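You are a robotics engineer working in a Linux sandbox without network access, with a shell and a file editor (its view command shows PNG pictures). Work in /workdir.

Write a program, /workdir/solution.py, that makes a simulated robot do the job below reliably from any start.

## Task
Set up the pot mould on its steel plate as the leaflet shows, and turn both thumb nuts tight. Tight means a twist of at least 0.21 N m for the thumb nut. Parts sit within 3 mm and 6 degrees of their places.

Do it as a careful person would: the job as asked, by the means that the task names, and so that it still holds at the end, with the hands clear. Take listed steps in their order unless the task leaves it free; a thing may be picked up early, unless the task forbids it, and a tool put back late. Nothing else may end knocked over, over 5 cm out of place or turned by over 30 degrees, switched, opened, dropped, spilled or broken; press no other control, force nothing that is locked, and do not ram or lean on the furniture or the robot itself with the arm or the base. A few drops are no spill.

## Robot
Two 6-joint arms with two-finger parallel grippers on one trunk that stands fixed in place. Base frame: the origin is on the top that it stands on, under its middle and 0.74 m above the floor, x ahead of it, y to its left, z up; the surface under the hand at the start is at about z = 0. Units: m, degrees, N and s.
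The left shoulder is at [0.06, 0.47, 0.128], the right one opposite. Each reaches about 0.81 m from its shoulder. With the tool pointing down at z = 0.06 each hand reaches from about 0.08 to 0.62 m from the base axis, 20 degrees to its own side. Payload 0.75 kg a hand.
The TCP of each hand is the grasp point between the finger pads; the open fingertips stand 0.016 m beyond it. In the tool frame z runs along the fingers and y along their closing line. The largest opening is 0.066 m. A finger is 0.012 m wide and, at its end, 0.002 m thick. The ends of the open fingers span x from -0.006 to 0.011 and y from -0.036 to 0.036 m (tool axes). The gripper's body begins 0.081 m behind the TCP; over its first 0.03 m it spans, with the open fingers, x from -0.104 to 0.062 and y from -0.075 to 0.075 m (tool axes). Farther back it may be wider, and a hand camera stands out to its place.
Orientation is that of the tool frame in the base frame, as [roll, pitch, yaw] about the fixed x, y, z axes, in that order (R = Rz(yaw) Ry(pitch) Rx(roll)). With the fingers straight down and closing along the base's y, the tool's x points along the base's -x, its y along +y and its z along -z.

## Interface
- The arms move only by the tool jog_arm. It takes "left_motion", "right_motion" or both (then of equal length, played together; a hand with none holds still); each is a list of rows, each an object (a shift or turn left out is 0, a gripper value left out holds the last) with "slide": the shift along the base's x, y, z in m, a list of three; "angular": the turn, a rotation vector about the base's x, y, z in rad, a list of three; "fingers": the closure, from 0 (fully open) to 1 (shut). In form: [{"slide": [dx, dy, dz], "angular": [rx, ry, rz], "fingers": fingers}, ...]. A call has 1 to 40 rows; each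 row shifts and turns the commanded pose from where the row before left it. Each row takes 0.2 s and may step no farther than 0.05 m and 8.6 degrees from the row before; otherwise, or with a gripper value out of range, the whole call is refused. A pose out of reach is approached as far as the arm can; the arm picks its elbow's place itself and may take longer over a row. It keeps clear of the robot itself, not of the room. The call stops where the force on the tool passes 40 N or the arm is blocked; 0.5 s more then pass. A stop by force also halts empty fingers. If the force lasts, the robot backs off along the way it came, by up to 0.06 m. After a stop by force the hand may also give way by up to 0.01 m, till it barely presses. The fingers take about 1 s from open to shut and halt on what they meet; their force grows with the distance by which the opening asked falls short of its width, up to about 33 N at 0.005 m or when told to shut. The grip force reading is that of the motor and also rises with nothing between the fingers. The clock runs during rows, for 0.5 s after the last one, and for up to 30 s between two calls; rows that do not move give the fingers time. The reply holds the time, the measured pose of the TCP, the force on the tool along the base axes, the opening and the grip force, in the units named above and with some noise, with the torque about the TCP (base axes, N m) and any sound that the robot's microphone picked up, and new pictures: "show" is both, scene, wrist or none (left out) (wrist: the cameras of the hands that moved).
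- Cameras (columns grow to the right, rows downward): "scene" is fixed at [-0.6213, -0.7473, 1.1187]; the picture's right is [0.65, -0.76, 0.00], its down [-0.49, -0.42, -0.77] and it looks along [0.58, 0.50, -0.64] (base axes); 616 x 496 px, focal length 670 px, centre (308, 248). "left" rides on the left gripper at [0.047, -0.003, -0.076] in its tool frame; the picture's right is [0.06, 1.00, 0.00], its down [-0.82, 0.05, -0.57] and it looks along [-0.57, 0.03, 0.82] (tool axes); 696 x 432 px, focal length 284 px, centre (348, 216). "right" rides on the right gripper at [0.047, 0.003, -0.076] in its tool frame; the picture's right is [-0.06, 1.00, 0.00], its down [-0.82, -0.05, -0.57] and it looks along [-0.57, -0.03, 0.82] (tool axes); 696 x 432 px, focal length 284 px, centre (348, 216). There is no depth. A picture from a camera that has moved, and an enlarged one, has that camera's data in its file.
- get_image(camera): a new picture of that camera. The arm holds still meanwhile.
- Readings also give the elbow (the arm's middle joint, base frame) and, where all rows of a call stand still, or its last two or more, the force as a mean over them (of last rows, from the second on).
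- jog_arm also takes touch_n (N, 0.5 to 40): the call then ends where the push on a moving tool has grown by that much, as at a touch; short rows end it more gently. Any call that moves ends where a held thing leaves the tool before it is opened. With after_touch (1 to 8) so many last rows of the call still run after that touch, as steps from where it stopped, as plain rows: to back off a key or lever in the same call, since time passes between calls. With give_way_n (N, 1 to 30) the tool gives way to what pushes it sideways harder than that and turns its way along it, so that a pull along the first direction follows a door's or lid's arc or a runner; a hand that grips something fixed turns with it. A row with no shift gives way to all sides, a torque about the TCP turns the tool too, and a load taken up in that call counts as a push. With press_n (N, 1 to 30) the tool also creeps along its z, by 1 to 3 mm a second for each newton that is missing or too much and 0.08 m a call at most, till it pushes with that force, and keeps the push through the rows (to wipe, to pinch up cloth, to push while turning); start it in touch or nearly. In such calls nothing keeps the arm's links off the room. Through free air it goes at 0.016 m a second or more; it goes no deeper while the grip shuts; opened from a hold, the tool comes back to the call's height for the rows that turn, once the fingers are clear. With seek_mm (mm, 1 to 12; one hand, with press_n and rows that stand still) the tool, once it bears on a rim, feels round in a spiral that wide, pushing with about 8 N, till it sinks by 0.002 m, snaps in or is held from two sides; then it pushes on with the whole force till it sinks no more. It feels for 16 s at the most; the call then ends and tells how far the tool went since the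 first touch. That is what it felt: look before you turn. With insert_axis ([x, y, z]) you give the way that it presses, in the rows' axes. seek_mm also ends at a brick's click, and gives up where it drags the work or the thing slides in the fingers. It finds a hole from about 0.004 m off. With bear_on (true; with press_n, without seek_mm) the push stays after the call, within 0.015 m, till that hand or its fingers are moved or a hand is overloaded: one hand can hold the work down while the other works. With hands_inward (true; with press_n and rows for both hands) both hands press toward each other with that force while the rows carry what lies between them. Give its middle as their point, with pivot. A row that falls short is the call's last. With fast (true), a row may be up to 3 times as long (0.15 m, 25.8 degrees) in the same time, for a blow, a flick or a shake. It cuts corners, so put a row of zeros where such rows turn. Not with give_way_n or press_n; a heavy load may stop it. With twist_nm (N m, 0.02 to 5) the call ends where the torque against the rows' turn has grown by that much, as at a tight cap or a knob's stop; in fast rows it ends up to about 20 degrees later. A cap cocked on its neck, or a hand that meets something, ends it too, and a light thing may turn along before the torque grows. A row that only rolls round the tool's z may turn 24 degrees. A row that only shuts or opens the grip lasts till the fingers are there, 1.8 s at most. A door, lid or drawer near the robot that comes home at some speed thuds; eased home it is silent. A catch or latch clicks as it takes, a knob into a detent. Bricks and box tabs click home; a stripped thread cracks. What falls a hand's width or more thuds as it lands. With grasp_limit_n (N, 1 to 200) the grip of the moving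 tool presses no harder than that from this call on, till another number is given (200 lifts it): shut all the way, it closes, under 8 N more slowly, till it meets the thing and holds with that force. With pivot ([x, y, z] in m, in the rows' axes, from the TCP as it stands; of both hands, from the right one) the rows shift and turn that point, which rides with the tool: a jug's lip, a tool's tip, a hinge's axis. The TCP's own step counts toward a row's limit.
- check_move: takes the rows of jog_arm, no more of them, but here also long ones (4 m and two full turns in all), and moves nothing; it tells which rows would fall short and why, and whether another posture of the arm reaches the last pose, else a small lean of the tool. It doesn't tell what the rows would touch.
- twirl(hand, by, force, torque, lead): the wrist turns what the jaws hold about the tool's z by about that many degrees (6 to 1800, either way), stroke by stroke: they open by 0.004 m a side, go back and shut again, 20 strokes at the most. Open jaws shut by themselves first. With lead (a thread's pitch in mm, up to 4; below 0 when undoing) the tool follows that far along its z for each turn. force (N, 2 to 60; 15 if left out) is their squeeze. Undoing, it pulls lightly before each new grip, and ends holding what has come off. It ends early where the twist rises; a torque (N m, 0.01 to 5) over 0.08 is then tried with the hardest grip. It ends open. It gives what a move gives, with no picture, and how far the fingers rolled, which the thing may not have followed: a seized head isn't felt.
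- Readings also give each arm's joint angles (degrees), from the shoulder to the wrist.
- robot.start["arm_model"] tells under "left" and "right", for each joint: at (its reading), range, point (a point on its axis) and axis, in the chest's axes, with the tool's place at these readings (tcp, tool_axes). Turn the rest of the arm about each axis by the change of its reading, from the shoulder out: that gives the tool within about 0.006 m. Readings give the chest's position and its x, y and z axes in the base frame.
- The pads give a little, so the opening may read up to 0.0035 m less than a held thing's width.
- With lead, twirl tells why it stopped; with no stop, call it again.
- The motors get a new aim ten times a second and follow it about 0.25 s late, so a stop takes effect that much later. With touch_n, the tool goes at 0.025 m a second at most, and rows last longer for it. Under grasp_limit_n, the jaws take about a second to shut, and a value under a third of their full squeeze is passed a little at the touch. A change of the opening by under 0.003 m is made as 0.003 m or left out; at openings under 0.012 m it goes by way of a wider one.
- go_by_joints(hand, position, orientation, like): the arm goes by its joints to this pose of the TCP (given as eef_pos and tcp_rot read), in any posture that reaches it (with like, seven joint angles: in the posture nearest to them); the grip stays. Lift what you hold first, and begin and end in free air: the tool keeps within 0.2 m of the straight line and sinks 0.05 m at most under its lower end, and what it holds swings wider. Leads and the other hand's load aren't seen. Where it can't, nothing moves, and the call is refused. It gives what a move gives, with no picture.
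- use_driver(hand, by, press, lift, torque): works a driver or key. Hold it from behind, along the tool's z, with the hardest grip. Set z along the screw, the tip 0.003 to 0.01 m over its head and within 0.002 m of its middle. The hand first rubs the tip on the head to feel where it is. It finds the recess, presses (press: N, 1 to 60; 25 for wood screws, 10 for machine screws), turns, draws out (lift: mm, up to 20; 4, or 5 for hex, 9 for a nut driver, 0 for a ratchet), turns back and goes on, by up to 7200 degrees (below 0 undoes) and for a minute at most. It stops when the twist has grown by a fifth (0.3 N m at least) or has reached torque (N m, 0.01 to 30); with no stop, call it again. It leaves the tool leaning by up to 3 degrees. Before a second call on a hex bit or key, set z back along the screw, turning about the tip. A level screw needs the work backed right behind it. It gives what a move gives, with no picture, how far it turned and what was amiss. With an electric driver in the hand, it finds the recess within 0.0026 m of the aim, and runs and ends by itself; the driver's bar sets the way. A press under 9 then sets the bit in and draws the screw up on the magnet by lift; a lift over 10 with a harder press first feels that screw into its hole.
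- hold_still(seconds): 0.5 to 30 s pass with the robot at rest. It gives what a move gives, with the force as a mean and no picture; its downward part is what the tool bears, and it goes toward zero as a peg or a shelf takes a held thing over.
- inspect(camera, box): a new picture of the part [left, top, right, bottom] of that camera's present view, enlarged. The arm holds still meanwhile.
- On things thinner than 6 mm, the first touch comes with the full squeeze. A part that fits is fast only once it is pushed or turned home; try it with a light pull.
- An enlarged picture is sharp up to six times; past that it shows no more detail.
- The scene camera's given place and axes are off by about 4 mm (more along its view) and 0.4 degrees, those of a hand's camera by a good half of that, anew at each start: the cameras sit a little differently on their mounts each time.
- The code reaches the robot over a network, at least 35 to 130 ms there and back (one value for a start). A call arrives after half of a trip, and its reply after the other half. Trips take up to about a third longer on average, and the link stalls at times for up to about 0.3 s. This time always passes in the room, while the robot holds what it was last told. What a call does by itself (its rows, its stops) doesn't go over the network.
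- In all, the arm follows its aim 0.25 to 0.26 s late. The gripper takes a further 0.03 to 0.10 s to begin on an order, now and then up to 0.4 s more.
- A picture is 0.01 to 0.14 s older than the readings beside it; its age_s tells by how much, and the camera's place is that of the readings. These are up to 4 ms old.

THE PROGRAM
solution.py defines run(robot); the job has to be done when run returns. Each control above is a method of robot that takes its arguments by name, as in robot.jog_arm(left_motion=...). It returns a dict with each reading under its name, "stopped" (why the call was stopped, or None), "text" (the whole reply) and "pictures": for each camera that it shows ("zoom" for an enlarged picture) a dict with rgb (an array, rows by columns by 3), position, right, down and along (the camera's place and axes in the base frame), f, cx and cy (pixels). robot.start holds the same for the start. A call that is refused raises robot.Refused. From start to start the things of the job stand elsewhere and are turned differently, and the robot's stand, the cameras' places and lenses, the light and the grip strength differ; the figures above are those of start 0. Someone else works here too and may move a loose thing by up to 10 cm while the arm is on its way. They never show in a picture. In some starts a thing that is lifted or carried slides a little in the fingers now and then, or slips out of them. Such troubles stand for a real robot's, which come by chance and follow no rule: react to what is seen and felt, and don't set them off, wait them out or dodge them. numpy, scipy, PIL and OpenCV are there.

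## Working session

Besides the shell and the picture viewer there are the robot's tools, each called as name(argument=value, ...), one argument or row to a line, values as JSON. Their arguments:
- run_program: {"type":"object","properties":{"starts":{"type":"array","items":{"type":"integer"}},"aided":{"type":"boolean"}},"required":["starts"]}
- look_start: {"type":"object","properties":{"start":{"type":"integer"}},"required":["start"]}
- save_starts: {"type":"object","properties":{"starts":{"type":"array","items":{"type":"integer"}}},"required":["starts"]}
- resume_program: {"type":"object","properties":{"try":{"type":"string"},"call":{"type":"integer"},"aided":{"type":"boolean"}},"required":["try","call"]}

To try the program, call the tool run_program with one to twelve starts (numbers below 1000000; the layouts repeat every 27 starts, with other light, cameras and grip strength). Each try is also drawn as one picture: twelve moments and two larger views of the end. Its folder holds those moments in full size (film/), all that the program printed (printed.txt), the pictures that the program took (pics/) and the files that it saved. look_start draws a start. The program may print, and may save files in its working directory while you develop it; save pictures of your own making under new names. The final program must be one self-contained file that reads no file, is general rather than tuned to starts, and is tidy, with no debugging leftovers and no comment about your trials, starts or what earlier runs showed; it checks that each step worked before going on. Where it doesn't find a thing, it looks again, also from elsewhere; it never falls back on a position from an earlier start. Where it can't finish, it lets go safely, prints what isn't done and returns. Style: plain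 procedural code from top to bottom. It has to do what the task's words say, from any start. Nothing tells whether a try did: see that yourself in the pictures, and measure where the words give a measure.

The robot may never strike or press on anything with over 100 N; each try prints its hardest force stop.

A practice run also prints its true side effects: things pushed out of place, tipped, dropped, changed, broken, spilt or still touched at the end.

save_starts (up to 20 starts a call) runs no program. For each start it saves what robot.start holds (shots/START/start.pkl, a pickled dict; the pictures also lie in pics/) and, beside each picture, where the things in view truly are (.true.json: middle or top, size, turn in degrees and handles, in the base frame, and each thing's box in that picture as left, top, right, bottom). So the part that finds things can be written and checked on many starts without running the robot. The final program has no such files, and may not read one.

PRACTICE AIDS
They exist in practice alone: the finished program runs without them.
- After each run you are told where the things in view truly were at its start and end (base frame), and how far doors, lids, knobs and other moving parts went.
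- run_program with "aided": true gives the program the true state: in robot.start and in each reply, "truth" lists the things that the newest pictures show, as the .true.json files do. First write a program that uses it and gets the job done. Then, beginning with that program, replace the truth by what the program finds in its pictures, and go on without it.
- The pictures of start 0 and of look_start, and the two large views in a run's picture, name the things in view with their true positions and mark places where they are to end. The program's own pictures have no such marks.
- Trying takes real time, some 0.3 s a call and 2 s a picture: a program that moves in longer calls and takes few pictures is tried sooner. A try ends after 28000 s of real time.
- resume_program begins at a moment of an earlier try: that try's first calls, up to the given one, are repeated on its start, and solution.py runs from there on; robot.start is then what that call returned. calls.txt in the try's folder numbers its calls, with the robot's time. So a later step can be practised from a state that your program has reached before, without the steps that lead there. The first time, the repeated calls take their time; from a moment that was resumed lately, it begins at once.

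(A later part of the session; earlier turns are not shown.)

```bash
cd /workdir && cat src/see.py src/find.py
```

```text
# ---------------------------------------------------------------- looking and measuring

ERROR_SPREAD = np.r_[np.radians([0.7, 0.7, 0.7, 3, 3, 3]), spread(1, 0.3)]
HAND_SPREAD = spread(1.2, 0.3)


def ranged(reach, step):
    return np.arange(-round(reach / step), round(reach / step) + 1) * step


def all_bodies():
    return standing() + [body for arm in ARMS.values() for body in arm_bodies(arm)]


def middle_of(thing):
    return carry(world(thing), thing["shape"]["middle"])


def corners_of(*things):
    return np.concatenate([carry(world(thing), thing["shape"]["corners"]) for thing in things])


def snap(name, points=None):
    """A new view by this camera, enlarged round the points where that is worth it."""
    lens = CELL["lenses"][name]
    size = lens["size"]
    pixels = np.array([(0, 0), size]) if points is None else np.clip(project(lens, points)[0], 0, size)
    half = size * max(((np.ptp(pixels, axis=0) + 24) / size).max(), 1 / 5) / 2
    if half[0] > 0.42 * size[0]:
        picture = CELL["robot"].get_image(camera=name)["pictures"][name]
    else:
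        middle = np.clip((pixels.min(0) + pixels.max(0)) / 2, half, size - half)
        box = [int(edge) for edge in np.r_[middle - half, middle + half]]
        picture = CELL["robot"].inspect(camera=name, box=box)["pictures"]["zoom"]
    return make_view(picture, lens["camera"])


def snapshot(view, anchor=None):
    """A copy of the view, with its camera and the robot in it fixed as they are now, or tied to the anchor."""
    frame = pose() if anchor is None else inv(world(anchor))
    robot = [node(frame @ world(body), body["shape"], anchor) for arm in ARMS.values() for body in arm_bodies(arm)]
    camera = node(frame @ world(view["camera"]), None, anchor)
    return dict(view, camera=camera, robot=robot + [CELL["fixtures"]], fields={})


def fit_mount(arm, views):
    """Find where the camera really sits from the fingers' edges in its views."""
    fingers, shifts = list(arm["fingers"].values()), ranged(6, 1)
    arm["camera"]["T"] = arm["given mount"]
    hand = arm["hand"]["T"]
    grid = pose_grid(pose(), np.zeros(3), shifts, shifts, shifts, [0], [0], [0])
    scores = sum(edge_scores(view, finger, [], hand @ grid @ finger["T"], 2)[0] for finger in fingers for view in views)
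    arm["camera"]["T"] = inv(grid[scores.argmax()]) @ arm["given mount"]
    result = fit(views, fingers, [], [(arm["camera"], arm["given mount"], spread(2.5, 0.02))], [1, 0.6, 0.4])
    log("mount", arm["side"], fmt(gap(arm["given mount"], arm["camera"]["T"])), result[1].round(2))  #DEV


def sight_plate(arm, view, doubt):
    """Find the hand's pose from the plate in its view, if it is off by up to doubt degrees, and keep the sighting.

    Gives the view, tied to the plate, in a list that is empty if the plate wasn't seen."""
    hand, plate, bodies, views = arm["hand"], CELL["plate"], all_bodies(), []
    angles = ranged(doubt, 0.7)
    grid = pose_grid(pose(), world(arm["camera"])[:3, 3], [0], [0], [0], angles, angles, ranged(doubt, 1.5))
    scores = edge_scores(view, plate, bodies, grid @ plate["T"], 3, 200)[0]
    hand["T"] = inv(grid[scores.argmax()]) @ hand["T"]
    covariance, share, count = fit([view], [plate], bodies, [(hand, hand["T"], spread(15, 3))], [8, 5, 3, 2, 1.5])
    log("sight", arm["side"], np.degrees(arm["read"]).round(), fmt(gap(true_pose(arm["side"], arm["read"], arm["errors"]), hand["T"])), share.round(2), count)  #DEV
    keep(view, [plate], "sight")  #DEV
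    if share[0] > 0.55 and count[0] > 120:
        weights = np.linalg.cholesky(np.linalg.inv(4 * covariance + np.diag(spread(0.3, 0.06) ** 2))).T
        CELL["sightings"].append((arm["side"], arm["read"], inv(plate["T"]) @ hand["T"], weights))
        views.append(snapshot(view, plate))
        solve_errors()
    update_arm(arm)
    return views


def solve_errors():
    """Find the joints' errors and the plate's place that best explain all sightings."""
    sigma, first = np.r_[ERROR_SPREAD, ERROR_SPREAD, 0.02, 0.02, 0.05], CELL["plate"]["T"]

    def unpack(z):
        x = z * sigma
        return {"left": x[:12], "right": x[12:24]}, nudged(first, np.array([x[24], x[25], 0, 0, 0, x[26]]))

    def misfit(z):
        errors, plate = unpack(z)
        misses = np.array([weights @ gap(plate @ seen, true_pose(side, read, errors[side]))
                           for side, read, seen, weights in CELL["sightings"]])
        return np.r_[z, (misses / (1 + (misses ** 2).sum(1, keepdims=True) / 60) ** 0.25).ravel()]

    result = least_squares(misfit, np.r_[np.r_[ARMS["left"]["errors"], ARMS["right"]["errors"]] / sigma[:24], 0, 0, 0],
                           method="lm", ftol=1e-4)
    errors, CELL["plate"]["T"] = unpack(result.x)
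    CELL["misfit"] = np.linalg.norm(result.fun[27:].reshape(-1, 6), axis=1).round(1)  #DEV
    for side, arm in ARMS.items():
        arm["errors"] = errors[side]
        update_arm(arm)


def sightings_by(arm):
    return sum(sighting[0] == arm["side"] for sighting in CELL["sightings"])


def calibrate(arm):
    """Learn the arm's errors by looking at the plate from several sides. Gives the views."""
    shots, views = [], []
    for distance, dip, swing, roll in ((0.27, 70, 25, 55), (0.27, 70, -25, -55), (0.33, 38, 35, -25), (0.33, 38, -35, 25),
                                       (0.24, 88, 0, 0), (0.3, 55, 0, 0), (0.26, 50, 0, 85), (0.26, 50, 0, -85),
                                       (0.35, 60, 15, 30), (0.35, 60, -15, -30)):
        if len(views) >= 5:
            break
        points = carry(CELL["plate"]["T"], [(-0.04, 0, 0.02), (0.04, 0, 0.02)])
        q = viewpoint(arm, points, distance, dip, outward(arm, points.mean(0)) + swing,
                      standing() + arm_bodies(other_arm(arm)), roll)
        if q is not None and travel(arm, q):
            shots.append(snap(arm["side"]))
            if len(shots) == 2:
                fit_mount(arm, shots)
            views += sight_plate(arm, shots[-1], 9 if sightings_by(arm) < 2 else 4)
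    if len(views) < 3:
        raise Failed(f"the {arm['side']} hand's camera doesn't show the plate clearly")
    return views


def search_near(views, thing, shifts, turns, bodies):
    """Put the thing at the likeliest of the poses round its own."""
    T = world(thing)
    grid = pose_grid(T, middle_of(thing), shifts, shifts, [0], [0], [0], turns)
    best = grid[sum(edge_scores(view, thing, bodies, grid, 2, 150)[0] for view in views).argmax()]
    thing["T"] = thing["T"] @ inv(T) @ best


def look_at_part(arm, part):
    """Measure a standing part from the hand above it. Tells whether it is there."""
    hand = arm["hand"]
    views = [snap(arm["side"], corners_of(part) + 0.012 * np.sign(corners_of(part) - middle_of(part)))]
    before = part["T"]
    search_near(views, part, ranged(8, 1), ranged(6, 1.5), all_bodies())
    free = [(part, part["T"], spread((5, 5, 0.3), (0.2, 0.2, 4))), (hand, hand["T"], HAND_SPREAD)]
    _, share, count = fit(views, [part], all_bodies(), free, [2, 1.2, 0.8])
    log("  look", part["kind"], fmt(gap(before, part["T"])), "hand", fmt(gap(free[1][1], hand["T"])), share.round(2), count)  #DEV
    keep(views[0], [part], "look")  #DEV
    if share[0] > 0.5 and count[0] > 30:
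        keep_trim(arm)
        return True
    part["T"] = before
    update_arm(arm)
    return False


def look_at_work(arm, part, doubt, guesses=None):
    """Measure the part and the hand against the mould, with both hands' cameras. Tells whether the part is there.

    doubt holds six standard deviations for the part, and guesses poses to try, in the frame that it hangs on."""
    watcher, plate = other_arm(arm), CELL["plate"]
    fixed = [plate] + [thing for thing in THINGS if thing["parent"] is plate and thing is not part]
    near_plate = np.linalg.norm((middle_of(part) - middle_of(plate))[:2]) < 0.125
    around = corners_of(part, plate) if near_plate else corners_of(part)
    views = [snap(arm["side"]), snap(watcher["side"], around)]
    if part["shape"]["radius"] < 0.04:
        around = middle_of(part) + 0.035 * np.r_[np.eye(3), -np.eye(3)]
        views += [snap(arm["side"], around), snap(watcher["side"], around)]
    before, bodies = part["T"], all_bodies()
    free = [(a["hand"], a["hand"]["T"], HAND_SPREAD) for a in (arm, watcher)]
    if near_plate:
        fit(views[:2], fixed, bodies, free, [3, 2])
    if guesses is not None:
        frame = world(part) @ inv(before)
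        part["T"] = guesses[sum(edge_scores(view, part, bodies, frame @ guesses, 2, 120)[0] for view in views).argmax()]
    free.append((part, part["T"], doubt))
    covariance, share, count = fit(views, [part] + fixed * int(near_plate), bodies, free, [2, 1.2, 0.8])
    log("  work", part["kind"], fmt(gap(before, part["T"])), "hand", fmt(gap(free[0][1], arm["hand"]["T"])), share.round(2), count, "sd", fmt(np.sqrt(np.diag(covariance))[12:]))  #DEV
    for view in views: keep(view, [part] + fixed, "work")  #DEV
    for a in (arm, watcher):
        keep_trim(a)
    return share[0] > 0.45 and count[0] > 30
# ---------------------------------------------------------------- finding things by colour and outline
# A colour is log(red / green), log(blue / green) and log(green), each less that of the table.

COLOURS = {
    "table": ((-0.03, -0.05, -0.15), (0.03, 0.05, 0.15)),
    "leaflet": ((-0.17, 0.07, -1.3), (-0.01, 0.32, 0.8)),
    "plate": ((-0.18, 0.17, -0.7), (-0.07, 0.33, -0.15)),
    "collar": ((0.33, -0.16, -1.7), (0.95, 0.25, -0.35)),
    "core": ((0.17, -0.6, -1.3), (0.65, -0.12, 0.05)),
    "end wall": ((-0.8, 0.31, -1.3), (-0.14, 0.9, 0.15)),
    "bar": ((0.095, -0.27, -1.5), (0.3, 0.07, -0.33)),
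    "holder": ((0.05, -0.24, -1.0), (0.18, -0.08, 0.14)),
    "long wall": ((-0.14, 0.07, -0.22), (-0.02, 0.26, 0.5)),
    "pin": ((-0.06, -1.4, -0.7), (0.2, -0.35, 0.45)),
    "nut": ((-0.16, -0.03, -1.7), (0.05, 0.31, -0.5)),
}
RANDOM = np.random.default_rng(1)


def points_at(view, pixels, height):
    """Where the rays through these pixels come down to this height, or are 3 m long."""
    T = world(view["camera"])
    rays = np.c_[(pixels - view["centre"]) / view["f"], np.ones(len(pixels))] @ T[:3, :3].T
    return T[:3, 3] + rays * np.minimum((T[2, 3] - height) / np.maximum(-rays[:, 2], 1e-6), 3)[:, None]


def ground_in(view):
    """Where the rays through every fourth pixel meet the table's plane."""
    columns, rows = view["size"] // 4
    return points_at(view, (np.mgrid[:columns, :rows].T.reshape(-1, 2) + 0.5) * view["size"] / (columns, rows) - 0.5, 0)


def full_mask(view, coarse, margin=0):
    mask = cv2.resize(np.uint8(coarse).reshape(view["size"][::-1] // 4), tuple(view["size"]), interpolation=cv2.INTER_NEAREST)
    return cv2.dilate(mask, np.ones((2 * margin + 1,) * 2, np.uint8)) > 0


def covered_by(view, bodies, margin):
    """The mask of the pixels that show these bodies, or lie within the margin of them."""
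    return full_mask(view, hidden(world(view["camera"])[:3, 3], ground_in(view), bodies), margin)


def within_cell(points):
    return (points[:, 0] > -0.25) & (points[:, 0] < CELL["back limit"]) & (abs(points[:, 1]) < SIDE_LIMIT)


def colours_in(view):
    """Each pixel's colour, in thousandths, against that of the table nearby."""
    if "colours" not in view:
        red, green, blue = cv2.split(np.log(cv2.GaussianBlur(np.float32(view["rgb"]), (0, 0), 0.8) + 12))
        colour, ground = cv2.merge([red - green, blue - green, green]), ground_in(view)
        view["screened"], view["table"] = covered_by(view, view["robot"], 4), full_mask(view, within_cell(ground))
        small, usable = colour[::4, ::4], (view["table"] & ~view["screened"])[::4, ::4]
        warm = small[usable & (abs(small - (0.13, -0.3, 5.1)) < (0.12, 0.2, 0.9)).all(2)]
        warm = warm[warm[:, 1] <= np.percentile(warm[:, 1], 70)] if len(warm) > 50 else [(0.13, -0.3, 5.1)]
        table = np.median(warm, 0)
        for tolerance, blur in (((0.045, 0.075, 0.6), 25), ((0.035, 0.06, 0.3), 9)):
            wood = np.float32((abs(small - table) < tolerance).all(2) & usable)[..., None]
            share = cv2.GaussianBlur(wood, (0, 0), blur)[..., None]
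            table = (cv2.GaussianBlur(small * wood, (0, 0), blur) + 0.01 * table) / (share + 0.01)
        view["colours"] = np.int16(1000 * (colour - cv2.resize(np.float32(table), tuple(view["size"]))))
    return view["colours"]


def has_colour(view, kind):
    low, high = (tuple(int(1000 * value) for value in corner) for corner in COLOURS[kind])
    return (cv2.inRange(colours_in(view), low, high) > 0) & ~view["screened"]


def colour_fit(view, kind):
    """For each pixel 1 if it has this kind's colour, -1 if it has the table's, and else a little under 0."""
    own, table = has_colour(view, kind), has_colour(view, "table")
    return np.float32(1.15) * own - np.float32(0.85) * (table & ~own) - np.float32(0.15) * ~view["screened"]


def colour_map(view, thing, on_others):
    """The colour's fit where no other thing accounts for it. With on_others the thing may lie on those of other colours."""
    match, others = colour_fit(view, thing["kind"]), standing(thing)[1:]
    alike = [other for other in others if not on_others or other["kind"] in ("leaflet", thing["kind"])]
    match = np.where(covered_by(view, others, 1), np.maximum(match, 0), match) if on_others else match
    return match * (view["table"] & ~covered_by(view, alike, 2))


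def colour_scores(views, maps, shape, poses):
    """For each pose the area of the thing's colour that it covers, less a share of that round it, and its area in view."""
    scores, areas = np.zeros(len(poses)), np.zeros(len(poses))
    skin, faces, count = shape["skin"], shape["faces"], len(shape["skin"])
    points = np.float32(np.c_[np.r_[skin, skin + 0.5 * (skin - skin.mean(0))], np.ones(2 * count)].T)
    for view, match in zip(views, maps):
        seen = inv(world(view["camera"]))[:3] @ poses
        eyes = -(seen[:, None, :, 3] @ seen[:, :, :3])[:, 0]
        facing = np.maximum(eyes @ faces.T - (faces * skin).sum(1), 0) / np.linalg.norm(eyes - skin.mean(0), axis=1)[:, None]
        x, y, z = (np.float32(seen[:, k]) @ points for k in range(3))
        scale, (cx, cy) = np.float32(view["f"]) / np.maximum(z, 1e-3), np.float32(view["centre"])
        values = cv2.remap(match, cx + x * scale, cy + y * scale, cv2.INTER_LINEAR)
        scores += (facing * (values[:, :count] - 0.7 * np.maximum(values[:, count:], 0))).sum(1)
        areas += (facing * (values[:, :count] != 0)).sum(1)
    return scores / 0.7, areas


def on_table(poses, shape):
    """The poses, raised or lowered till the shape touches the table."""
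    poses[:, 2, 3] = -(poses[:, 2, :3] @ shape["corners"].T).min(1)
    return poses


def likely_poses(views, maps, thing, fallen):
    """A few poses in which the thing best covers patches of its colour: upright on the table, or fallen anyhow."""
    shape, seeds = thing["shape"], []
    middle = shape["skin"].mean(0)
    rests = np.array(resting_turns() if fallen else [pose()])
    for view, match in zip(views, maps):
        pixels = np.argwhere(match > 0.3)[:, ::-1]
        count = min(8 * len(pixels), (9000 if fallen else 6000) // len(views))
        if count:
            poses = rests[RANDOM.integers(len(rests), size=count)]
            poses[:, :3, :3] = turn(np.outer(RANDOM.uniform(0, 2 * np.pi, count), (0, 0, 1))) @ poses[:, :3, :3]
            offsets = (on_table(poses, shape)[:, :3, :3] @ RANDOM.choice(shape["skin"], count)[..., None])[..., 0]
            poses[:, 2, 3] += fallen * RANDOM.choice([0, 0, 0.016, 0.04, 0.07], count)
            centres = points_at(view, pixels[RANDOM.integers(len(pixels), size=count)], poses[:, 2, 3] + offsets[:, 2])
            poses[:, :3, 3] = centres - offsets
            seeds.append(poses)
    if not seeds:
        return []
    seeds = np.concatenate(seeds)
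    best = []
    for T in seeds[np.argsort(-colour_scores(views, maps, shape, seeds)[0])][:600]:
        apart = [np.linalg.norm(carry(T, middle) - carry(other, middle)) > 0.8 * shape["radius"] for other in best]
        if len(best) < 12 and apart.count(False) < (4 if fallen else 2):
            best.append(T)
    best = np.array(best)
    for scale in 0.72 ** np.arange(11):
        sigma = scale * np.r_[0.3 * shape["radius"] * np.array([1, 1, 0.5 * fallen]), 0.25 * fallen, 0.25 * fallen, 0.3]
        d = RANDOM.normal(size=(len(best), 60, 6)) * sigma * RANDOM.integers(2, size=(len(best), 60, 6))
        d[:, 0] = 0
        poses, d = np.repeat(best, 60, 0), d.reshape(-1, 6)
        centres = poses[:, :3, :3] @ middle + poses[:, :3, 3] + d[:, :3]
        poses[:, :3, :3] = turn(d[:, 3:]) @ poses[:, :3, :3]
        poses[:, :3, 3] = centres - poses[:, :3, :3] @ middle
        poses[:, 2, 3] = np.maximum(poses[:, 2, 3], on_table(poses.copy(), shape)[:, 2, 3])
        scores = colour_scores(views, maps, shape, poses)[0].reshape(len(best), 60)
        best = poses[np.arange(len(best)) * 60 + scores.argmax(1)]
    scores, areas = colour_scores(views, maps, shape, best)
    log("   likely", thing["kind"], (scores * 1e4).round(1), (scores / (areas + 1e-9)).round(2))  #DEV
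    return [best[k] for k in np.argsort(-scores) if scores[k] > max(0.12 * areas[k], 0.25 * scores.max(), 1e-5)]


def resting_turns():
    return [spin("x", angle) for angle in (0, 90, 180, 270)] + [spin("y", angle) for angle in (90, 270)]


def look_alikes(thing):
    """The poses in which the thing shows about the same patch of colour as in its own."""
    kind, T = thing["kind"], thing["T"]
    middle, upright = thing["shape"]["skin"].mean(0), lean_of(T) < 1e-3
    if kind == "pin" and not upright:
        head = carry(T, middle)
        return [pose(head) @ spin("z", yaw) @ spin("y", lean) @ pose(-middle) for yaw in range(0, 360, 12) for lean in (85, 0)[:1 + (yaw == 0)]]
    turns = [pose()]
    if kind == "long wall":
        turns += [spin("z", 180)]
    if kind == "nut":
        turns += [spin("z", 15), spin("z", 30)]
    if kind not in ("collar", "bar", "pin") and not upright:
        turns += [spin("x", 180) @ other for other in turns]
    middle = middle * (0, 0, 1)
    return [T @ pose(middle) @ other @ pose(-middle) for other in turns]


def fit_thing(views, thing, reach, tilts=False, loose=False):
    """Fit the thing's outline from about reach mm off. Gives the share of it that was matched and the number of points.

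    With tilts it needn't stand flat on the table; with loose the cameras may be some degrees off."""
    bodies, views = standing()[1:], [dict(view, camera=node(world(view["camera"]))) for view in views]
    turns = ranged(1, 1 / 3) * min(12, np.degrees(reach * MM / thing["shape"]["radius"]))
    search_near(views, thing, ranged(reach, min(reach / 4, 4)), turns, bodies)
    doubt = spread((reach, reach, 4 if tilts else 0.1), (6 if tilts else 0.05,) * 2 + (5,))
    free = [(thing, thing["T"], doubt)] + [(view["camera"], view["camera"]["T"], spread(4, 1)) for view in views if loose]
    _, share, count = fit(views, [thing], bodies, free, [r for r in (12, 8, 5, 3, 2, 1.3) if r <= 0.7 * reach + 1])
    return share[0], count[0]


def find(thing, views, fallen=False, roughly=False):
    """Look for the thing in these views and note its pose. Roughly, the cameras may be some degrees off."""
    thing["T"], shape = None, thing["shape"]
    maps = [colour_map(view, thing, fallen) for view in views]
    best, tried = (0, None), []
    for guess in likely_poses(views, maps, thing, fallen):
        if any(np.linalg.norm(gap(guess, other) * (1, 1, 1, 0.03, 0.03, 0.03)) < 0.004 for other in tried) or len(tried) > 5:
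            continue
        tried.append(guess)
        sizes = [colour_scores([view], [match], shape, guess[None])[1][0] * view["f"] / np.linalg.norm(gap(world(view["camera"]), guess)[:3])
                 for view, match in zip(views, maps)]
        near = [views[k] for k in np.argsort(sizes)[-4:]]
        thing["T"] = guess
        for thing["T"] in look_alikes(thing):
            share, count = fit_thing(near, thing, max(6, 60 * shape["radius"] * (1 + roughly)), fallen, True)
            score, area = colour_scores(views, maps, shape, thing["T"][None])
            log("    try", thing["kind"], fmt(gap(pose(), thing["T"])), round(share, 2), count, (score / (area + 1e-9)).round(2))  #DEV
            if share > 0.45 + 4 / (count + 1) and score[0] > 0.05 * area[0] and share ** 3 * count > best[0]:
                best = share ** 3 * count, thing["T"]
        if best[1] is not None and not fallen:
            break
    thing["T"] = best[1]
    return best[1] is not None


def find_leaflet(leaflet, views):
    """Look for the leaflet, which stands facing the robot: first for its printed face, then for its outline and ruled lines."""
    face = np.array([on_board(x, up) for x in np.linspace(-190, 190, 12) for up in np.linspace(20, 280, 7)]) * MM
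    beside = np.array([on_board(x, up) for x in (-245, 245) for up in np.linspace(40, 280, 7)]
                      + [on_board(x, up) for x in np.linspace(-190, 190, 12) for up in (-25, 330)]) * MM
    grid = pose_grid(flat(0.55, 0, -90), (0.55, 0, 0), ranged(300, 15), ranged(450, 15), [0], [0], [0], ranged(12, 12))
    scores = np.zeros(len(grid))
    for view in views:
        paper = np.float32(has_colour(view, "leaflet"))
        printed = cv2.blur(np.float32(edge_field(view, 2).max(0) > 128), (15, 15))
        match = np.minimum(cv2.blur(paper, (15, 15)) / 0.3, printed / 0.25).clip(0, 1) - 0.5
        match = cv2.copyMakeBorder((match * ~view["screened"])[1:-1, 1:-1], 1, 1, 1, 1, cv2.BORDER_CONSTANT)
        scores += sample(match, project(view, carry_all(grid, face))[0]).mean(1)
        scores -= sample(np.maximum(match, 0), project(view, carry_all(grid, beside))[0]).mean(1)
    best, tried = (0, None), []
    for T in grid[np.argsort(-scores)[:60]]:
        if len(tried) < 3 and all(np.linalg.norm(gap(T, other)[:3]) > 0.04 for other in tried):
            tried.append(T)
            leaflet["T"] = T
            share, count = fit_thing(views, leaflet, 32, loose=True)
            log("    leaflet", fmt(gap(pose(), T)), fmt(gap(pose(), leaflet["T"])), round(share, 2), count)  #DEV
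            if share > max(0.5, best[0]) and count > 150:
                best = share, leaflet["T"]
    leaflet["T"] = best[1]
    return best[1] is not None
```

```bash
cd /workdir && cat src/job.py
```

```text
# ---------------------------------------------------------------- moving one part

IN_HAND_SPREAD = spread((3, 1, 3), (1, 4, 1))
TIPS = np.array([(-8, 0, 16), (12, 0, 16)]) * MM
# The height over the plate's foot at which each kind first meets the mould on its way down.
ENTRY = {"core": 0.022, "long wall": 0.016, "end wall": 0.072, "collar": 0.072, "bar": 0.102, "pin": 0.086, "nut": 0.102}


def hang(thing, parent):
    thing["T"], thing["parent"] = (pose() if parent is None else inv(world(parent))) @ world(thing), parent


def height_of(thing):
    return thing["shape"]["corners"][:, 2].max()


def foot_of(part):
    """The ends of the part's foot, in the frame that it hangs on."""
    reach = part["shape"]["corners"][:, 0].max() if part["kind"] not in ("pin", "nut") else 0
    return carry(part["T"], [(-0.85 * reach, 0, 0), (0.85 * reach, 0, 0)])


def post_watcher(arm, part, end, rise, postures):
    """Bring the other hand to where it sees the part's end from the side and is clear of these postures of the arm."""
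    watcher = other_arm(arm)
    low, high = part["shape"]["corners"].min(0), part["shape"]["corners"].max(0)
    points = carry(end, [(x, 0, z) for x in (low[0], 0, high[0]) for z in (rise - 0.02, rise, rise + 0.7 * high[2])])
    heading = outward(watcher, end[:3, 3])
    if high[0] > 0.03:
        askew = (heading - yaw_of(end)) % 180 - 90
        heading -= askew - np.clip(askew, -45, 45)
    planned = [body for q in postures for body in arm_bodies(arm, q)]
    for _ in range(2):
        q = viewpoint(watcher, points, 0.27, 35, heading, standing() + planned + arm_bodies(arm))
        if q is not None and travel(watcher, q):
            return
        make_way(arm, arm_bodies(watcher))
    make_way(watcher, planned)


def take(arm, part, plan):
    """Grip the part and lift it. Tells whether the hand has it."""
    grip, planned_at = plan["grip"], world(part)
    if not travel(arm, plan["up"][-1], FULL_OPENING):
        return False
    if not look_at_part(arm, part):
        part["T"] = None
        return False
    change = gap(planned_at, world(part))
    if np.linalg.norm(change[:3]) > 0.005 or abs(change[5]) > 0.1:
        return False
    goal = world(part) @ grip
    depth = height_of(part) - carry(grip, TIPS)[:, 2].min()
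    set_fingers(arm, plan["opening"])
    slide(arm, lifted(goal, depth + 0.016), learn=1.0)
    settle(arm, lifted(goal, depth + 0.006), TIPS, 0.0007)
    slide(arm, goal, 0.004)
    log("  at grip", fmt(gap(goal, arm["hand"]["T"])))  #DEV
    set_fingers(arm, 0)
    log("  gripped", arm["opening"], fmt(gap(goal, arm["hand"]["T"])))  #DEV
    top = lifted(goal, 0.012 * (len(plan["up"]) - 1))
    if abs(arm["opening"] - GRIPS[part["kind"]][0] * MM + 0.001) > 0.004:
        set_fingers(arm, plan["opening"])
        slide(arm, top)
        return False
    hang(part, arm["hand"])
    part["T"] = nudged(inv(grip), gap(inv(grip), part["T"]) * (1, 0, 1, 0, 1, 0))
    arm["held"] = part
    slide(arm, lifted(goal, 0.015), 0.004)
    slide(arm, top, learn=1.0)
    log("  lifted", arm["opening"], fmt(gap(top, arm["hand"]["T"])))  #DEV
    return True


def lower(arm, goal, beyond=0.0015):
    """Go down to the goal, or that far beyond it, till something holds the hand up. Gives how far above it that is."""
    start = aimed_pose(arm)
    way = gap(start, goal)
    aim, lag = start, arm["hand"]["T"][2, 3] - start[2, 3]
    while (left := arm["hand"]["T"][2, 3] - goal[2, 3]) > -beyond:
        z = aim[2, 3] - np.clip(left / 3, 0.0025, 0.005)
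        aim = nudged(start, way * min((start[2, 3] - z) / max(-way[2], 1e-4), 1))
        aim[2, 3] = z
        went = slide(arm, aim, 0.003)
        behind = arm["hand"]["T"][2, 3] - z
        log("   lower", f"{(z - goal[2, 3]) * 1e3:.1f} lag {lag * 1e3:.1f}", fmt(gap(aim, arm["hand"]["T"])), CELL["reply"][arm["side"] + "_wrist_force"], spy(arm["held"]))  #DEV
        if not went or behind - lag > (0.0042 if left < 0.003 else 0.006):
            break
        lag += np.clip(behind - lag, -0.001, 0.0005)
    return arm["hand"]["T"][2, 3] - goal[2, 3]


def ease_off(arm):
    """Stop pressing down."""
    aim = aimed_pose(arm)
    aim = lifted(aim, max(arm["hand"]["T"][2, 3] - aim[2, 3] - 0.003, 0))
    move(arm, [joints_to(arm, aim)], learn=0.0, turning=False)
    return aim


def let_go(arm, part, rise):
    width, release = np.array(GRIPS[part["kind"]][:2]) * MM
    hang(part, None)
    arm["held"] = None
    start = ease_off(arm)
    set_fingers(arm, width + release)
    slide(arm, lifted(start, 0.03), 0.004)
    slide(arm, lifted(start, rise), learn=1.0)


def look_in_hand(arm, part):
    guesses = pose_grid(part["T"], PAD, ranged(8, 1), [0], ranged(10, 1), [0], ranged(14, 1), [0])
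    return look_at_work(arm, part, IN_HAND_SPREAD, guesses)


def line_up(arm, part, place, tolerance):
    """Hold the part just at this place, by sight."""
    slide(arm, lifted(place @ inv(part["T"]), 0.01), learn=1.0)
    for attempt in range(4):
        settle(arm, place @ inv(part["T"]), foot_of(part), tolerance)
        if not look_at_work(arm, part, IN_HAND_SPREAD):
            look_in_hand(arm, part)
        miss = sideways_miss(arm, place @ inv(part["T"]), foot_of(part))
        log("  line up", fmt(gap(place, world(part))), f"miss {miss * 1e3:.2f}")  #DEV
        if miss < tolerance * (1.3 + 0.3 * attempt):
            break


def sits_at(part, place):
    """Whether the part is well within the limits of this place."""
    off = gap(pose(), inv(place) @ world(part))
    if part["kind"] == "nut":
        return np.hypot(*off[:2]) < 0.003 and off[2] < 0.004 and np.hypot(*off[3:5]) < 0.15
    if part["kind"] == "pin":
        off[5] = 0
    reach = min(part["shape"]["radius"] * np.linalg.norm(off[3:5]), 0.003)
    return np.linalg.norm(off[:3]) < 0.0022 and np.linalg.norm(off[3:]) < 0.06 and off[2] + reach < 0.0035


def put(arm, part, plan):
    """Carry the part to the plan's end and set it there."""
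    end, kind = plan["end"], part["kind"]
    if not travel(arm, plan["down"][-1]):
        raise Failed(f"no clear way to carry the {kind}")
    look_in_hand(arm, part)
    entry = ENTRY[kind] if plan["seated"] else 0.0
    inward = pose((0, 0.001 * (kind == "long wall" and plan["seated"]), 0))
    for _ in range(4):
        line_up(arm, part, lifted(end, entry + 0.004 - end[2, 3]) @ inward, 0.0005 if plan["seated"] else 0.002)
        goal = end @ inv(part["T"])
        if kind == "long wall" and plan["seated"]:
            if lower(arm, end @ inward @ inv(part["T"]), -0.003) < 0.0035:
                slide(arm, lifted(goal, aimed_pose(arm)[2, 3] - goal[2, 3]), 0.002)
        short = lower(arm, goal)
        log("  short", round(short * 1e3, 1))  #DEV
        ease_off(arm)
        look_in_hand(arm, part)
        log("  held at", fmt(gap(pose(), inv(end) @ world(part))))  #DEV
        if not plan["seated"] or sits_at(part, end):
            break
        slide(arm, lifted(aimed_pose(arm), entry + 0.014 - world(part)[2, 3]), 0.004)
        look_in_hand(arm, part)
    let_go(arm, part, 0.012 * (len(plan["down"]) - 1))
    heights = np.arange(0, (world(part)[2, 3] - end[2, 3]) / MM + 3)
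    guesses = end @ pose_grid(pose(), np.zeros(3), ranged(2, 1), ranged(2, 1), heights, [0], ranged(4, 1), [0])
    seen = look_at_work(arm, part, spread(2, 2), guesses)
    log("  RESULT", kind, seen, sits_at(part, end), fmt(gap(pose(), inv(end) @ part["T"])), spy(part, True))  #DEV
    if not seen:
        part["T"] = None
    elif plan["seated"] and sits_at(part, end):
        hang(part, CELL["plate"])


# ---------------------------------------------------------------- turning a nut

NUT_SEAT, THREAD_PITCH, NUT_OPENING = 0.086, 0.00125, 0.046
NUT_TWIST = 0.36


def hand_on_nut(nut, heading, tilt, height):
    middle = np.r_[world(nut)[:2, 3], height + (16 + 0.02 * abs(tilt)) * MM]
    return pose(middle) @ spin("z", heading) @ spin("y", tilt) @ spin("x", 180) @ pose((0, 0, -PAD[2]))


def plan_strokes(nut):
    """The hand, its tilt and the range of its headings for turning the nut."""
    bodies, gripper, options = standing(nut), gripper_balls(NUT_OPENING), []
    for side, tilt in itertools.product(ARMS, TILTS):
        sweep = []
        for heading in range(0, 720, 5):
            low, high = (reachable(side, hand_on_nut(nut, heading, tilt, NUT_SEAT + rise)) for rise in (0, 0.04))
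            usable = low is not None and high is not None and room_at(side, low, gripper, bodies) > 0.002
            if sweep and (not usable or abs(low - sweep[-1][1]).max() > 0.5):
                span = sweep[-1][0] - sweep[0][0]
                if span >= 50:
                    cost = (tilt / 25) ** 2 + 2 / (span // 45) + np.mean([strain(q) for _, q in sweep])
                    options.append((cost, side, tilt, sweep[0][0], sweep[-1][0]))
                sweep = []
            sweep += [(heading, low)] * usable
    if not options:
        raise Failed("no hand can turn the nut")
    return min(options)[1:]


def tighten(nut):
    """Turn the nut down its stud, stroke by stroke, till the wrist feels it tight."""
    side, tilt, last, first = plan_strokes(nut)
    arm, running = ARMS[side], [0.1]
    log("PLAN tighten", side, tilt, last, first)  #DEV

    def swing(start, stop, height, stride, **stops):
        shares = np.linspace(0, 1, int(abs(stop - start) / 10) + 2)[1:]
        sink = THREAD_PITCH * max(start - stop, 0) / 360
        poses = [hand_on_nut(nut, start + (stop - start) * k, tilt, max(height - sink * k, NUT_SEAT) - 0.001) for k in shares]
        return move(arm, [joints_to(arm, T) for T in poses], stride, 0.0, **stops)

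    def flat_at(heading):
        return first - (first - heading) % 45

    above = reachable(side, hand_on_nut(nut, (first + last) / 2, tilt, NUT_SEAT + 0.04))
    sweep = [reachable(side, hand_on_nut(nut, heading, tilt, NUT_SEAT)) for heading in range(last, first + 1, 5)]
    post_watcher(arm, nut, world(nut), 0, [above] + sweep[::5] + sweep[-1:])
    for _ in range(4):
        if not travel(arm, above, NUT_OPENING) or not look_at_nut(arm, nut):
            raise Failed("the nut can't be seen on its stud")
        height, heading = world(nut)[2, 3], flat_at(yaw_of(world(nut)) + 22.5)
        swing((first + last) / 2, heading, NUT_SEAT + 0.04, 0.03)
        slide(arm, hand_on_nut(nut, heading, tilt, height + 0.03), learn=1.0)
        settle(arm, hand_on_nut(nut, heading, tilt, height + 0.018), TIPS, 0.0007)
        slide(arm, hand_on_nut(nut, heading, tilt, height), 0.004)
        turned, near, tight = 0, False, False
        while not tight and turned < 3000:
            set_fingers(arm, 0)
            width, start = arm["opening"], heading
            if abs(width - GRIPS["nut"][0] * MM + 0.001) > 0.002:
                break
            if near:
                while not tight and heading - 2 >= max(last, start - 40):
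                    swing(heading, heading - 2, height, 0.012)
                    heading -= 2
                    tight = -arm["twist"] > np.median(running) + NUT_TWIST or arm["opening"] > width + 0.0004
                    log("   twist", round(heading), round(-arm["twist"], 2), arm["opening"], fmt(gap(hand_on_nut(nut, heading, tilt, height), arm["hand"]["T"])), spy(nut))  #DEV
                near = False
            else:
                near = not swing(heading, last, height, 0.012, twist_nm=0.15)
                running += [-arm["twist"]] * (not near)
                heading = last + (yaw_of(arm["hand"]["T"]) - last + 10) % 360 - 10
                log("   stroke", round(start), round(heading), near, round(-arm["twist"], 2), arm["opening"], fmt(gap(hand_on_nut(nut, heading, tilt, height), arm["hand"]["T"])), spy(nut))  #DEV
            turned += max(start - heading, 20)
            height = max(height - THREAD_PITCH * (start - heading) / 360, NUT_SEAT)
            set_fingers(arm, NUT_OPENING)
            if not tight:
                swing(heading, flat_at(heading), height, 0.03)
                heading = flat_at(heading)
        set_fingers(arm, NUT_OPENING)
        slide(arm, hand_on_nut(nut, heading, tilt, NUT_SEAT + 0.04), 0.004)
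        nut["T"] = inv(CELL["plate"]["T"]) @ flat(*world(nut)[:2, 3], heading - 22.5, height)
        seen = look_at_nut(arm, nut)
        log("  RESULT tighten", tight, seen, fmt(gap(pose(), nut["T"])), spy(nut, True))  #DEV
        if tight and seen and world(nut)[2, 3] < NUT_SEAT + 0.0012:
            nut["tight"] = True
            return
    raise Failed("a nut doesn't come tight")


def look_at_nut(arm, nut):
    guesses = pose_grid(nut["T"], nut["T"][:3, 3], [0], [0], ranged(8, 1), [0], [0], ranged(21, 3))
    return look_at_work(arm, nut, spread((0.5, 0.5, 2), (1, 1, 4)), guesses)


# ---------------------------------------------------------------- the job

ORDER = ("core", "long wall", "end wall", "collar", "bar", "pin", "nut")


def seats_for(kind):
    """The free seats for this kind, in the base frame."""
    seats = {"core": [flat(0, 0, yaw, 0.01) for yaw in (0, 180)],
             "long wall": [spin("z", yaw) @ flat(0, -0.0466, 0, 0.01) for yaw in (0, 180)],
             "end wall": [flat(x, 0, yaw, 0.01) for x in (-0.066, 0.066) for yaw in (90, 270)],
             "collar": [flat(0, 0, yaw, 0.0395) for yaw in (0, 180)],
             "bar": [flat(0, 0, yaw, 0.072) for yaw in (0, 180)],
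             "pin": [flat(x, 0, yaw, 0.0435) for x in (-0.026, 0.026) for yaw in range(0, 360, 30)],
             "nut": [flat(x, 0, yaw, 0.094) for x in (-0.108, 0.108) for yaw in range(0, 360, 45)]}[kind]
    taken = [thing["T"] for thing in THINGS if thing["kind"] == kind and thing["parent"] is CELL["plate"]]
    return [CELL["plate"]["T"] @ seat for seat in seats if all(np.linalg.norm(gap(seat, T)[:2]) > 0.02 for T in taken)]


def install(parts):
    """Make the next move that brings one of these parts to its seat."""
    kind = parts[0]["kind"]
    plans = [(plan_move(part, seats_for(kind)), part) for part in parts]
    plans = [(plan, part) for plan, part in plans if plan]
    if not plans:
        raise Failed(f"no hand can bring the {kind} to its seat")
    plan, part = min(plans, key=lambda pair: pair[0]["cost"])
    arm = ARMS[plan["side"]]
    log("PLAN", kind, plan["side"], "seated" if plan["seated"] else "transfer", f"tilt {180 - lean_of(plan['grip']):.0f} cost {plan['cost']:.1f}", world(part)[:3, 3].round(3), plan["end"][:3, 3].round(3))  #DEV
    rise = ENTRY[kind] - plan["end"][2, 3] if plan["seated"] else 0
    post_watcher(arm, part, plan["end"], rise, [plan[way][k] for way in ("up", "down") for k in (0, -1)])
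    if take(arm, part, plan):
        put(arm, part, plan)


def assemble():
    for _ in range(40):
        checkpoint()  #DEV
        if any(thing["T"] is None for thing in THINGS):
            survey()
        loose = [thing for kind in ORDER for thing in THINGS if thing["kind"] == kind and thing["parent"] is None]
        slack = [thing for thing in THINGS if thing["kind"] == "nut" and thing["parent"] and not thing.get("tight")]
        try:
            if slack:
                tighten(slack[0])
            elif loose:
                install([thing for thing in loose if thing["kind"] == loose[0]["kind"]])
            else:
                return
        except Dropped as drop:
            arm = drop.args[0]
            log("DROP", arm["held"]["kind"], world(arm["held"])[:3, 3].round(3))  #DEV
            arm["held"].update(T=None, parent=None)
            arm["held"] = None
    raise Failed("the parts don't stay in their seats")


def run(robot):
    start = robot.start
    THINGS[:] = [dict(node(None, SHAPES[kind]), kind=kind) for kind in KINDS]
    CELL.update({"robot": robot, "fixtures": node(pose(), FIXTURES), "plate": THINGS[0], "sightings": [],
                 "floor": OVER_ALL, "back limit": 0.9})
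    ARMS.update({side: new_arm(side, start) for side in SHOULDER})
    cameras = {"scene": node(camera_pose(start["pictures"]["scene"])), **{side: ARMS[side]["camera"] for side in ARMS}}
    CELL["lenses"] = {name: make_view(start["pictures"][name], cameras[name]) for name in cameras}
    try:
        views = first_look()
        for arm in ARMS.values():
            make_way(other_arm(arm), arm_bodies(arm))
            views += calibrate(arm)
        log("calibrated", CELL["misfit"], CELL["plate"]["T"][:3, 3].round(4), yaw_of(CELL["plate"]["T"]), [np.degrees(a["errors"][:6]).round(1) for a in ARMS.values()])  #DEV
        fit_thing(views, THINGS[1], 24, loose=True)
        survey()
        assemble()
    except Failed as trouble:
        print("Not done:", trouble)
        log("FAILED", trouble)  #DEV
```

```bash
cd /workdir && grep -h "!!" runs/017_start12/log.txt | cut -c1-400 | head -5; grep -h "PLAN" runs/017_start12/log.txt | head -8; cat t10.py; cat ed.py lg.sh; cat src/e9.py
```

```text
k56 [406]   !! left 9 ["left hand out of reach, approached as far as the arm can: row 7 (row 7: the arm would meet the robot's body; short by 0.005 m and 0.0 degrees)"]
[407]   !! left 8 ["left hand out of reach, approached as far as the arm can: row 3 (row 3: the arm would meet the robot's body; short by 0.004 m and 1.0 degrees)"]
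[408]   !! left 8 ["left hand out of reach, approached as far as the arm can: row 3 (row 3: the arm would meet the robot's body; short by 0.003 m and 1.0 degrees)"]
[410]   !! left 8 ["left hand out of reach, approached as far as the arm can: row 4 (row 4: the arm would meet the robot's body; short by 0.006 m and 1.0 degrees)"]
[411]   !! left 8 ["left hand out of reach, approached as far as the arm can: row 4 (row 4: the arm would meet the robot's body; short by 0.005 m and 1.0 degrees)"]
[60] PLAN core right seated tilt 0 cost 0.2 [ 0.029 -0.233  0.   ] [ 0.4   -0.082  0.01 ]
[71] PLAN core right seated tilt 0 cost 0.2 [ 0.034 -0.236  0.   ] [ 0.4   -0.082  0.01 ]
[138] PLAN long wall left transfer tilt 0 cost 2.6 [0.194 0.229 0.   ] [0.19 0.01 0.  ]
[198] PLAN long wall right seated tilt 0 cost 0.1 [0.19 0.01 0.  ] [ 0.401 -0.129  0.01 ]
[313] PLAN long wall right seated tilt 0 cost 1.0 [ 0.402 -0.127  0.01 ] [ 0.401 -0.129  0.01 ]
[386] PLAN long wall left seated tilt 36 cost 3.8 [0.06  0.346 0.   ] [ 0.398 -0.036  0.01 ]
[420] PLAN long wall left transfer tilt 44 cost 8.4 [0.064 0.347 0.   ] [ 0.19 -0.06  0.  ]
[452] PLAN long wall left transfer tilt 44 cost 8.4 [0.064 0.346 0.   ] [ 0.19 -0.06  0.  ]
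import dv; dv.use('shapes','kin','arm','room','plan','see')
from dv import *
import time
dv.log=print
KIND={'mould plate':'plate','mould core':'core','clamp bar':'bar','drain pin':'pin','thumb nut':'nut','pin holder':'holder'}
def setup(s):
    st=pickle.load(open(f'shots/{s}/start.pkl','rb')); THINGS.clear(); CELL['fixtures']=node(pose(),FIXTURES); CELL['floor']=0
    for h in('left','right'): ARMS[h]=new_arm(h,st)
    for t in json.load(open(f'shots/{s}/pics/000_scene.true.json'))['things']:
        k=KIND.get(t['name'],t['name']); T=flat(*t['centre'][:2],t['yaw'])
        if k=='long wall': T=T@pose((0,.002,0))
        THINGS.append(dict(node(T,SHAPES[k]),kind=k))
        if k=='leaflet': CELL['back limit']=t['centre'][0]+.0965
    return st
def seats(k):
    if k=='core': return [[flat(0,0,y,.01) for y in(0,180)]]
    if k=='long wall': return [[spin('z',y)@flat(0,-.0465,0,.01) for y in(0,180)]]*2
    if k=='end wall': return [[flat(x,0,y,.01) for x in(-.066,.066) for y in(90,270)]]*2
    if k=='collar': return [[flat(0,0,y,.039) for y in(0,180)]]
    if k=='bar': return [[flat(0,0,y,.072) for y in(0,180)]]
    if k=='pin': return [[flat(x,0,y,.041) for x in(-.026,.026) for y in range(0,360,30)]]*2
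    if k=='nut': return [[flat(x,0,y,.086) for x in(-.108,.108) for y in range(0,360,45)]]*2
if __name__=='__main__':
  for s in map(int,sys.argv[1:]):
    setup(s); plate=[t for t in THINGS if t['kind']=='plate'][0]; out=[]; t0=time.time()
    for k in('core','long wall','end wall','collar','bar','pin','nut'):
        todo=[t for t in THINGS if t['kind']==k]; S=[plate['T']@x for x in seats(k)[0]]
        while todo:
            P=[(plan_move(t,S,5 if k=='nut' else 90),i) for i,t in enumerate(todo)]; P=[p for p in P if p[0]]
            if not P: out.append(k+':NONE'); break
            p,i=min(P,key=lambda x:x[0]['cost']); t=todo[i]
            out.append(f"{k[:2]}{'' if p['seated'] else '~'}:{p['side'][0]}{180-lean_of(p['grip']):.0f}/{p['cost']:.1f}"); t['T']=p['end']
            if p['seated']: todo.pop(i); S=[x for x in S if np.linalg.norm(x[:3,3]-p['end'][:3,3])>.01]
            if len(out)>20: break
    print(s,f'{time.time()-t0:.0f}s',' '.join(out),flush=True)
def sub(f,a,b,n=1):
    f='/workdir/src/'+f; s=open(f).read(); assert s.count(a)>=1,(f,a); open(f,'w').write(s.replace(a,b) if n==0 else s.replace(a,b,n))
def redef(f,name,text):
    "replace a top-level def"
    import re
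    f='/workdir/src/'+f; s=open(f).read(); a=s.index(f'def {name}('); m=re.search(r'\n\n\n(?=\S)',s[a:]); b=a+m.start() if m else len(s.rstrip('\n'))
    open(f,'w').write(s[:a]+text.strip('\n')+s[b:] if text.strip() else s[:a].rstrip('\n')+s[b:])
#!/bin/bash
# lg.sh run [pattern]
d=$(ls -d /workdir/runs/$(printf %03d $1)_*${3}); for x in $d; do echo "== $x"; grep -E "${2:-PLAN|RESULT|short|!!|SURVEY|no route}" $x/log.txt | cut -c1-${W:-170}; done

def dump(views,name):
    out=[dict(png=cv2.imencode('.png',v['rgb'])[1],f=v['f'],cx=v['centre'][0]+.5,cy=v['centre'][1]+.5,T=world(v['camera']),robot=[(world(b),b['shape']) for b in v['robot']]) for v in views]
    pickle.dump((out,CELL['plate']['T']),open(name,'wb'))
def survey():
    views=look_round(45,90); align_scene(); views+=[snapshot(snap('scene',TABLE))]
    views+=look_round(45,-90)+look_round(45,0)+look_round(10,0)+[snapshot(snap('scene',TABLE))]+look_round(85,0)
    dump(views,'views.pkl')
def assemble(): log('leaflet',fmt(gap(pose(),THINGS[1]['T'])))
```

```bash
cd /workdir && cat dv.py; grep -h "RESULT\|PLAN\|short\|held at" runs/017_start1/log.txt | cut -c1-200 | head -40
```

```text
"offline helpers"
import pickle, glob, json, os, sys
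from PIL import Image
def use(*names):
    for n in names: exec(compile(open(f'/workdir/src/{n}.py').read(),f'src/{n}.py','exec'),globals())
def loadpic(f):
    p=json.load(open(f[:-4]+'.json')); p['rgb']=np.array(Image.open(f).convert('RGB')); return p
def draw(view,targets,bodies,scale=1,cols=((0,255,0),(255,0,255),(0,255,255),(255,255,0),(255,0,0))):
    im=cv2.resize(np.clip(view['rgb'],0,255).astype(np.uint8),None,fx=scale,fy=scale,interpolation=cv2.INTER_CUBIC)
    for k,t in enumerate(targets):
        pts,tan=outline(view,t,bodies)
        if not len(pts): continue
        u=project(view,carry(world(t),pts))[0]
        for a in np.round((u+0.5)*scale-0.5).astype(int): cv2.circle(im,tuple(int(x) for x in a),1 if scale>1 else 0,cols[k%len(cols)],-1)
    return im
def montage(ims,n,out='/workdir/v/a.png'):
    h=max(i.shape[0] for i in ims); w=max(i.shape[1] for i in ims)
    W=np.zeros((h*((len(ims)+n-1)//n),w*n,3),np.uint8)
    for i,im in enumerate(ims): W[h*(i//n):h*(i//n)+im.shape[0],w*(i%n):w*(i%n)+im.shape[1]]=im
    Image.fromarray(W).save(out)
def unproj(view,u,z):
    T=world(view['camera']); d=T[:3,:3]@np.r_[(np.array(u)-view['centre'])/view['f'],1]
    return T[:3,3]+d*(z-T[2,3])/d[2]
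def fmt(d): return ' '.join(f'{x:6.2f}' for x in np.r_[d[:3]*1e3,np.degrees(d[3:])])
use('head','geom','fit')
def loadrun(d):
    "records with their pictures attached"
    R=pickle.load(open(d+'/rec.pkl','rb')); fs=sorted(glob.glob(d+'/pics/*.png')); nums=sorted({os.path.basename(f)[:3] for f in fs}); k=0
    for tag,r,c in R:
        if r.get('pictures'):
            for cam,p in r['pictures'].items(): p['file']=f'{d}/pics/{nums[k]}_{cam}.png'; p['rgb']=np.array(Image.open(p['file']).convert('RGB'))
            k+=1
    return R
[59] PLAN core right seated tilt 0 cost 0.1 [ 0.098 -0.195  0.   ] [ 0.381 -0.049  0.01 ]
[67] PLAN core right seated tilt 0 cost 0.1 [ 0.091 -0.195  0.   ] [ 0.381 -0.049  0.01 ]
[122]   short -0.2
k19 k20 [124]   held at   0.0  -0.1   0.2 / -0.4   0.1  -0.1
k21 k22 [132]   RESULT core True True  -0.1   0.0   0.0 / -0.1   0.1  -0.0 TRUE mould core [0.39, -0.051, 0.033] yaw 93.0 tilt 0 [0.01, 0.056]
[132] PLAN long wall right seated tilt 0 cost 0.1 [0.218 0.018 0.   ] [ 0.335 -0.052  0.01 ]
[139] PLAN long wall right seated tilt 0 cost 0.1 [0.209 0.024 0.   ] [ 0.335 -0.052  0.01 ]
[145] PLAN long wall right seated tilt 0 cost 0.1 [0.208 0.018 0.   ] [ 0.335 -0.052  0.01 ]
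[232]   short 0.2
k32 k33 [233]   held at   0.1   0.7   0.3 /  0.5  -0.1   0.1
k34 k35 [242]   RESULT long wall True True   0.5   0.8   0.5 /  0.6  -0.3  -0.0 TRUE long wall [0.342, -0.054, 0.041] yaw -86.0 tilt 0 [0.01, 0.072]
[242] PLAN long wall left seated tilt 28 cost 2.1 [0.23  0.206 0.   ] [ 0.428 -0.045  0.01 ]
[252] PLAN long wall left seated tilt 28 cost 2.1 [0.222 0.207 0.   ] [ 0.428 -0.045  0.01 ]
[313]   short 0.1
k42 k43 [314]   held at  -0.3  -0.2   0.6 /  0.2  -0.4   0.1
k44 k45 [324]   RESULT long wall True True  -0.8  -0.0   0.8 / -0.3  -0.1   0.0 TRUE long wall [0.438, -0.048, 0.041] yaw 94.0 tilt 0 [0.01, 0.072]
[324] PLAN end wall left seated tilt 10 cost 0.5 [0.338 0.337 0.   ] [0.377 0.017 0.01 ]
[336] PLAN end wall left seated tilt 10 cost 0.5 [0.33  0.344 0.   ] [0.377 0.017 0.01 ]
[405]   short 0.5
k52 k53 [406]   held at  -0.5  -1.0   1.6 /  0.1   0.2   0.3
k54 k55 [416]   RESULT end wall True True   1.1  -1.5   0.5 / -1.1   0.0   0.1 TRUE end wall [0.386, 0.016, 0.041] yaw -177.0 tilt 0 [0.01, 0.072]
[416] PLAN end wall left transfer tilt 0 cost 2.7 [0.29  0.199 0.   ] [0.225 0.01  0.   ]
```

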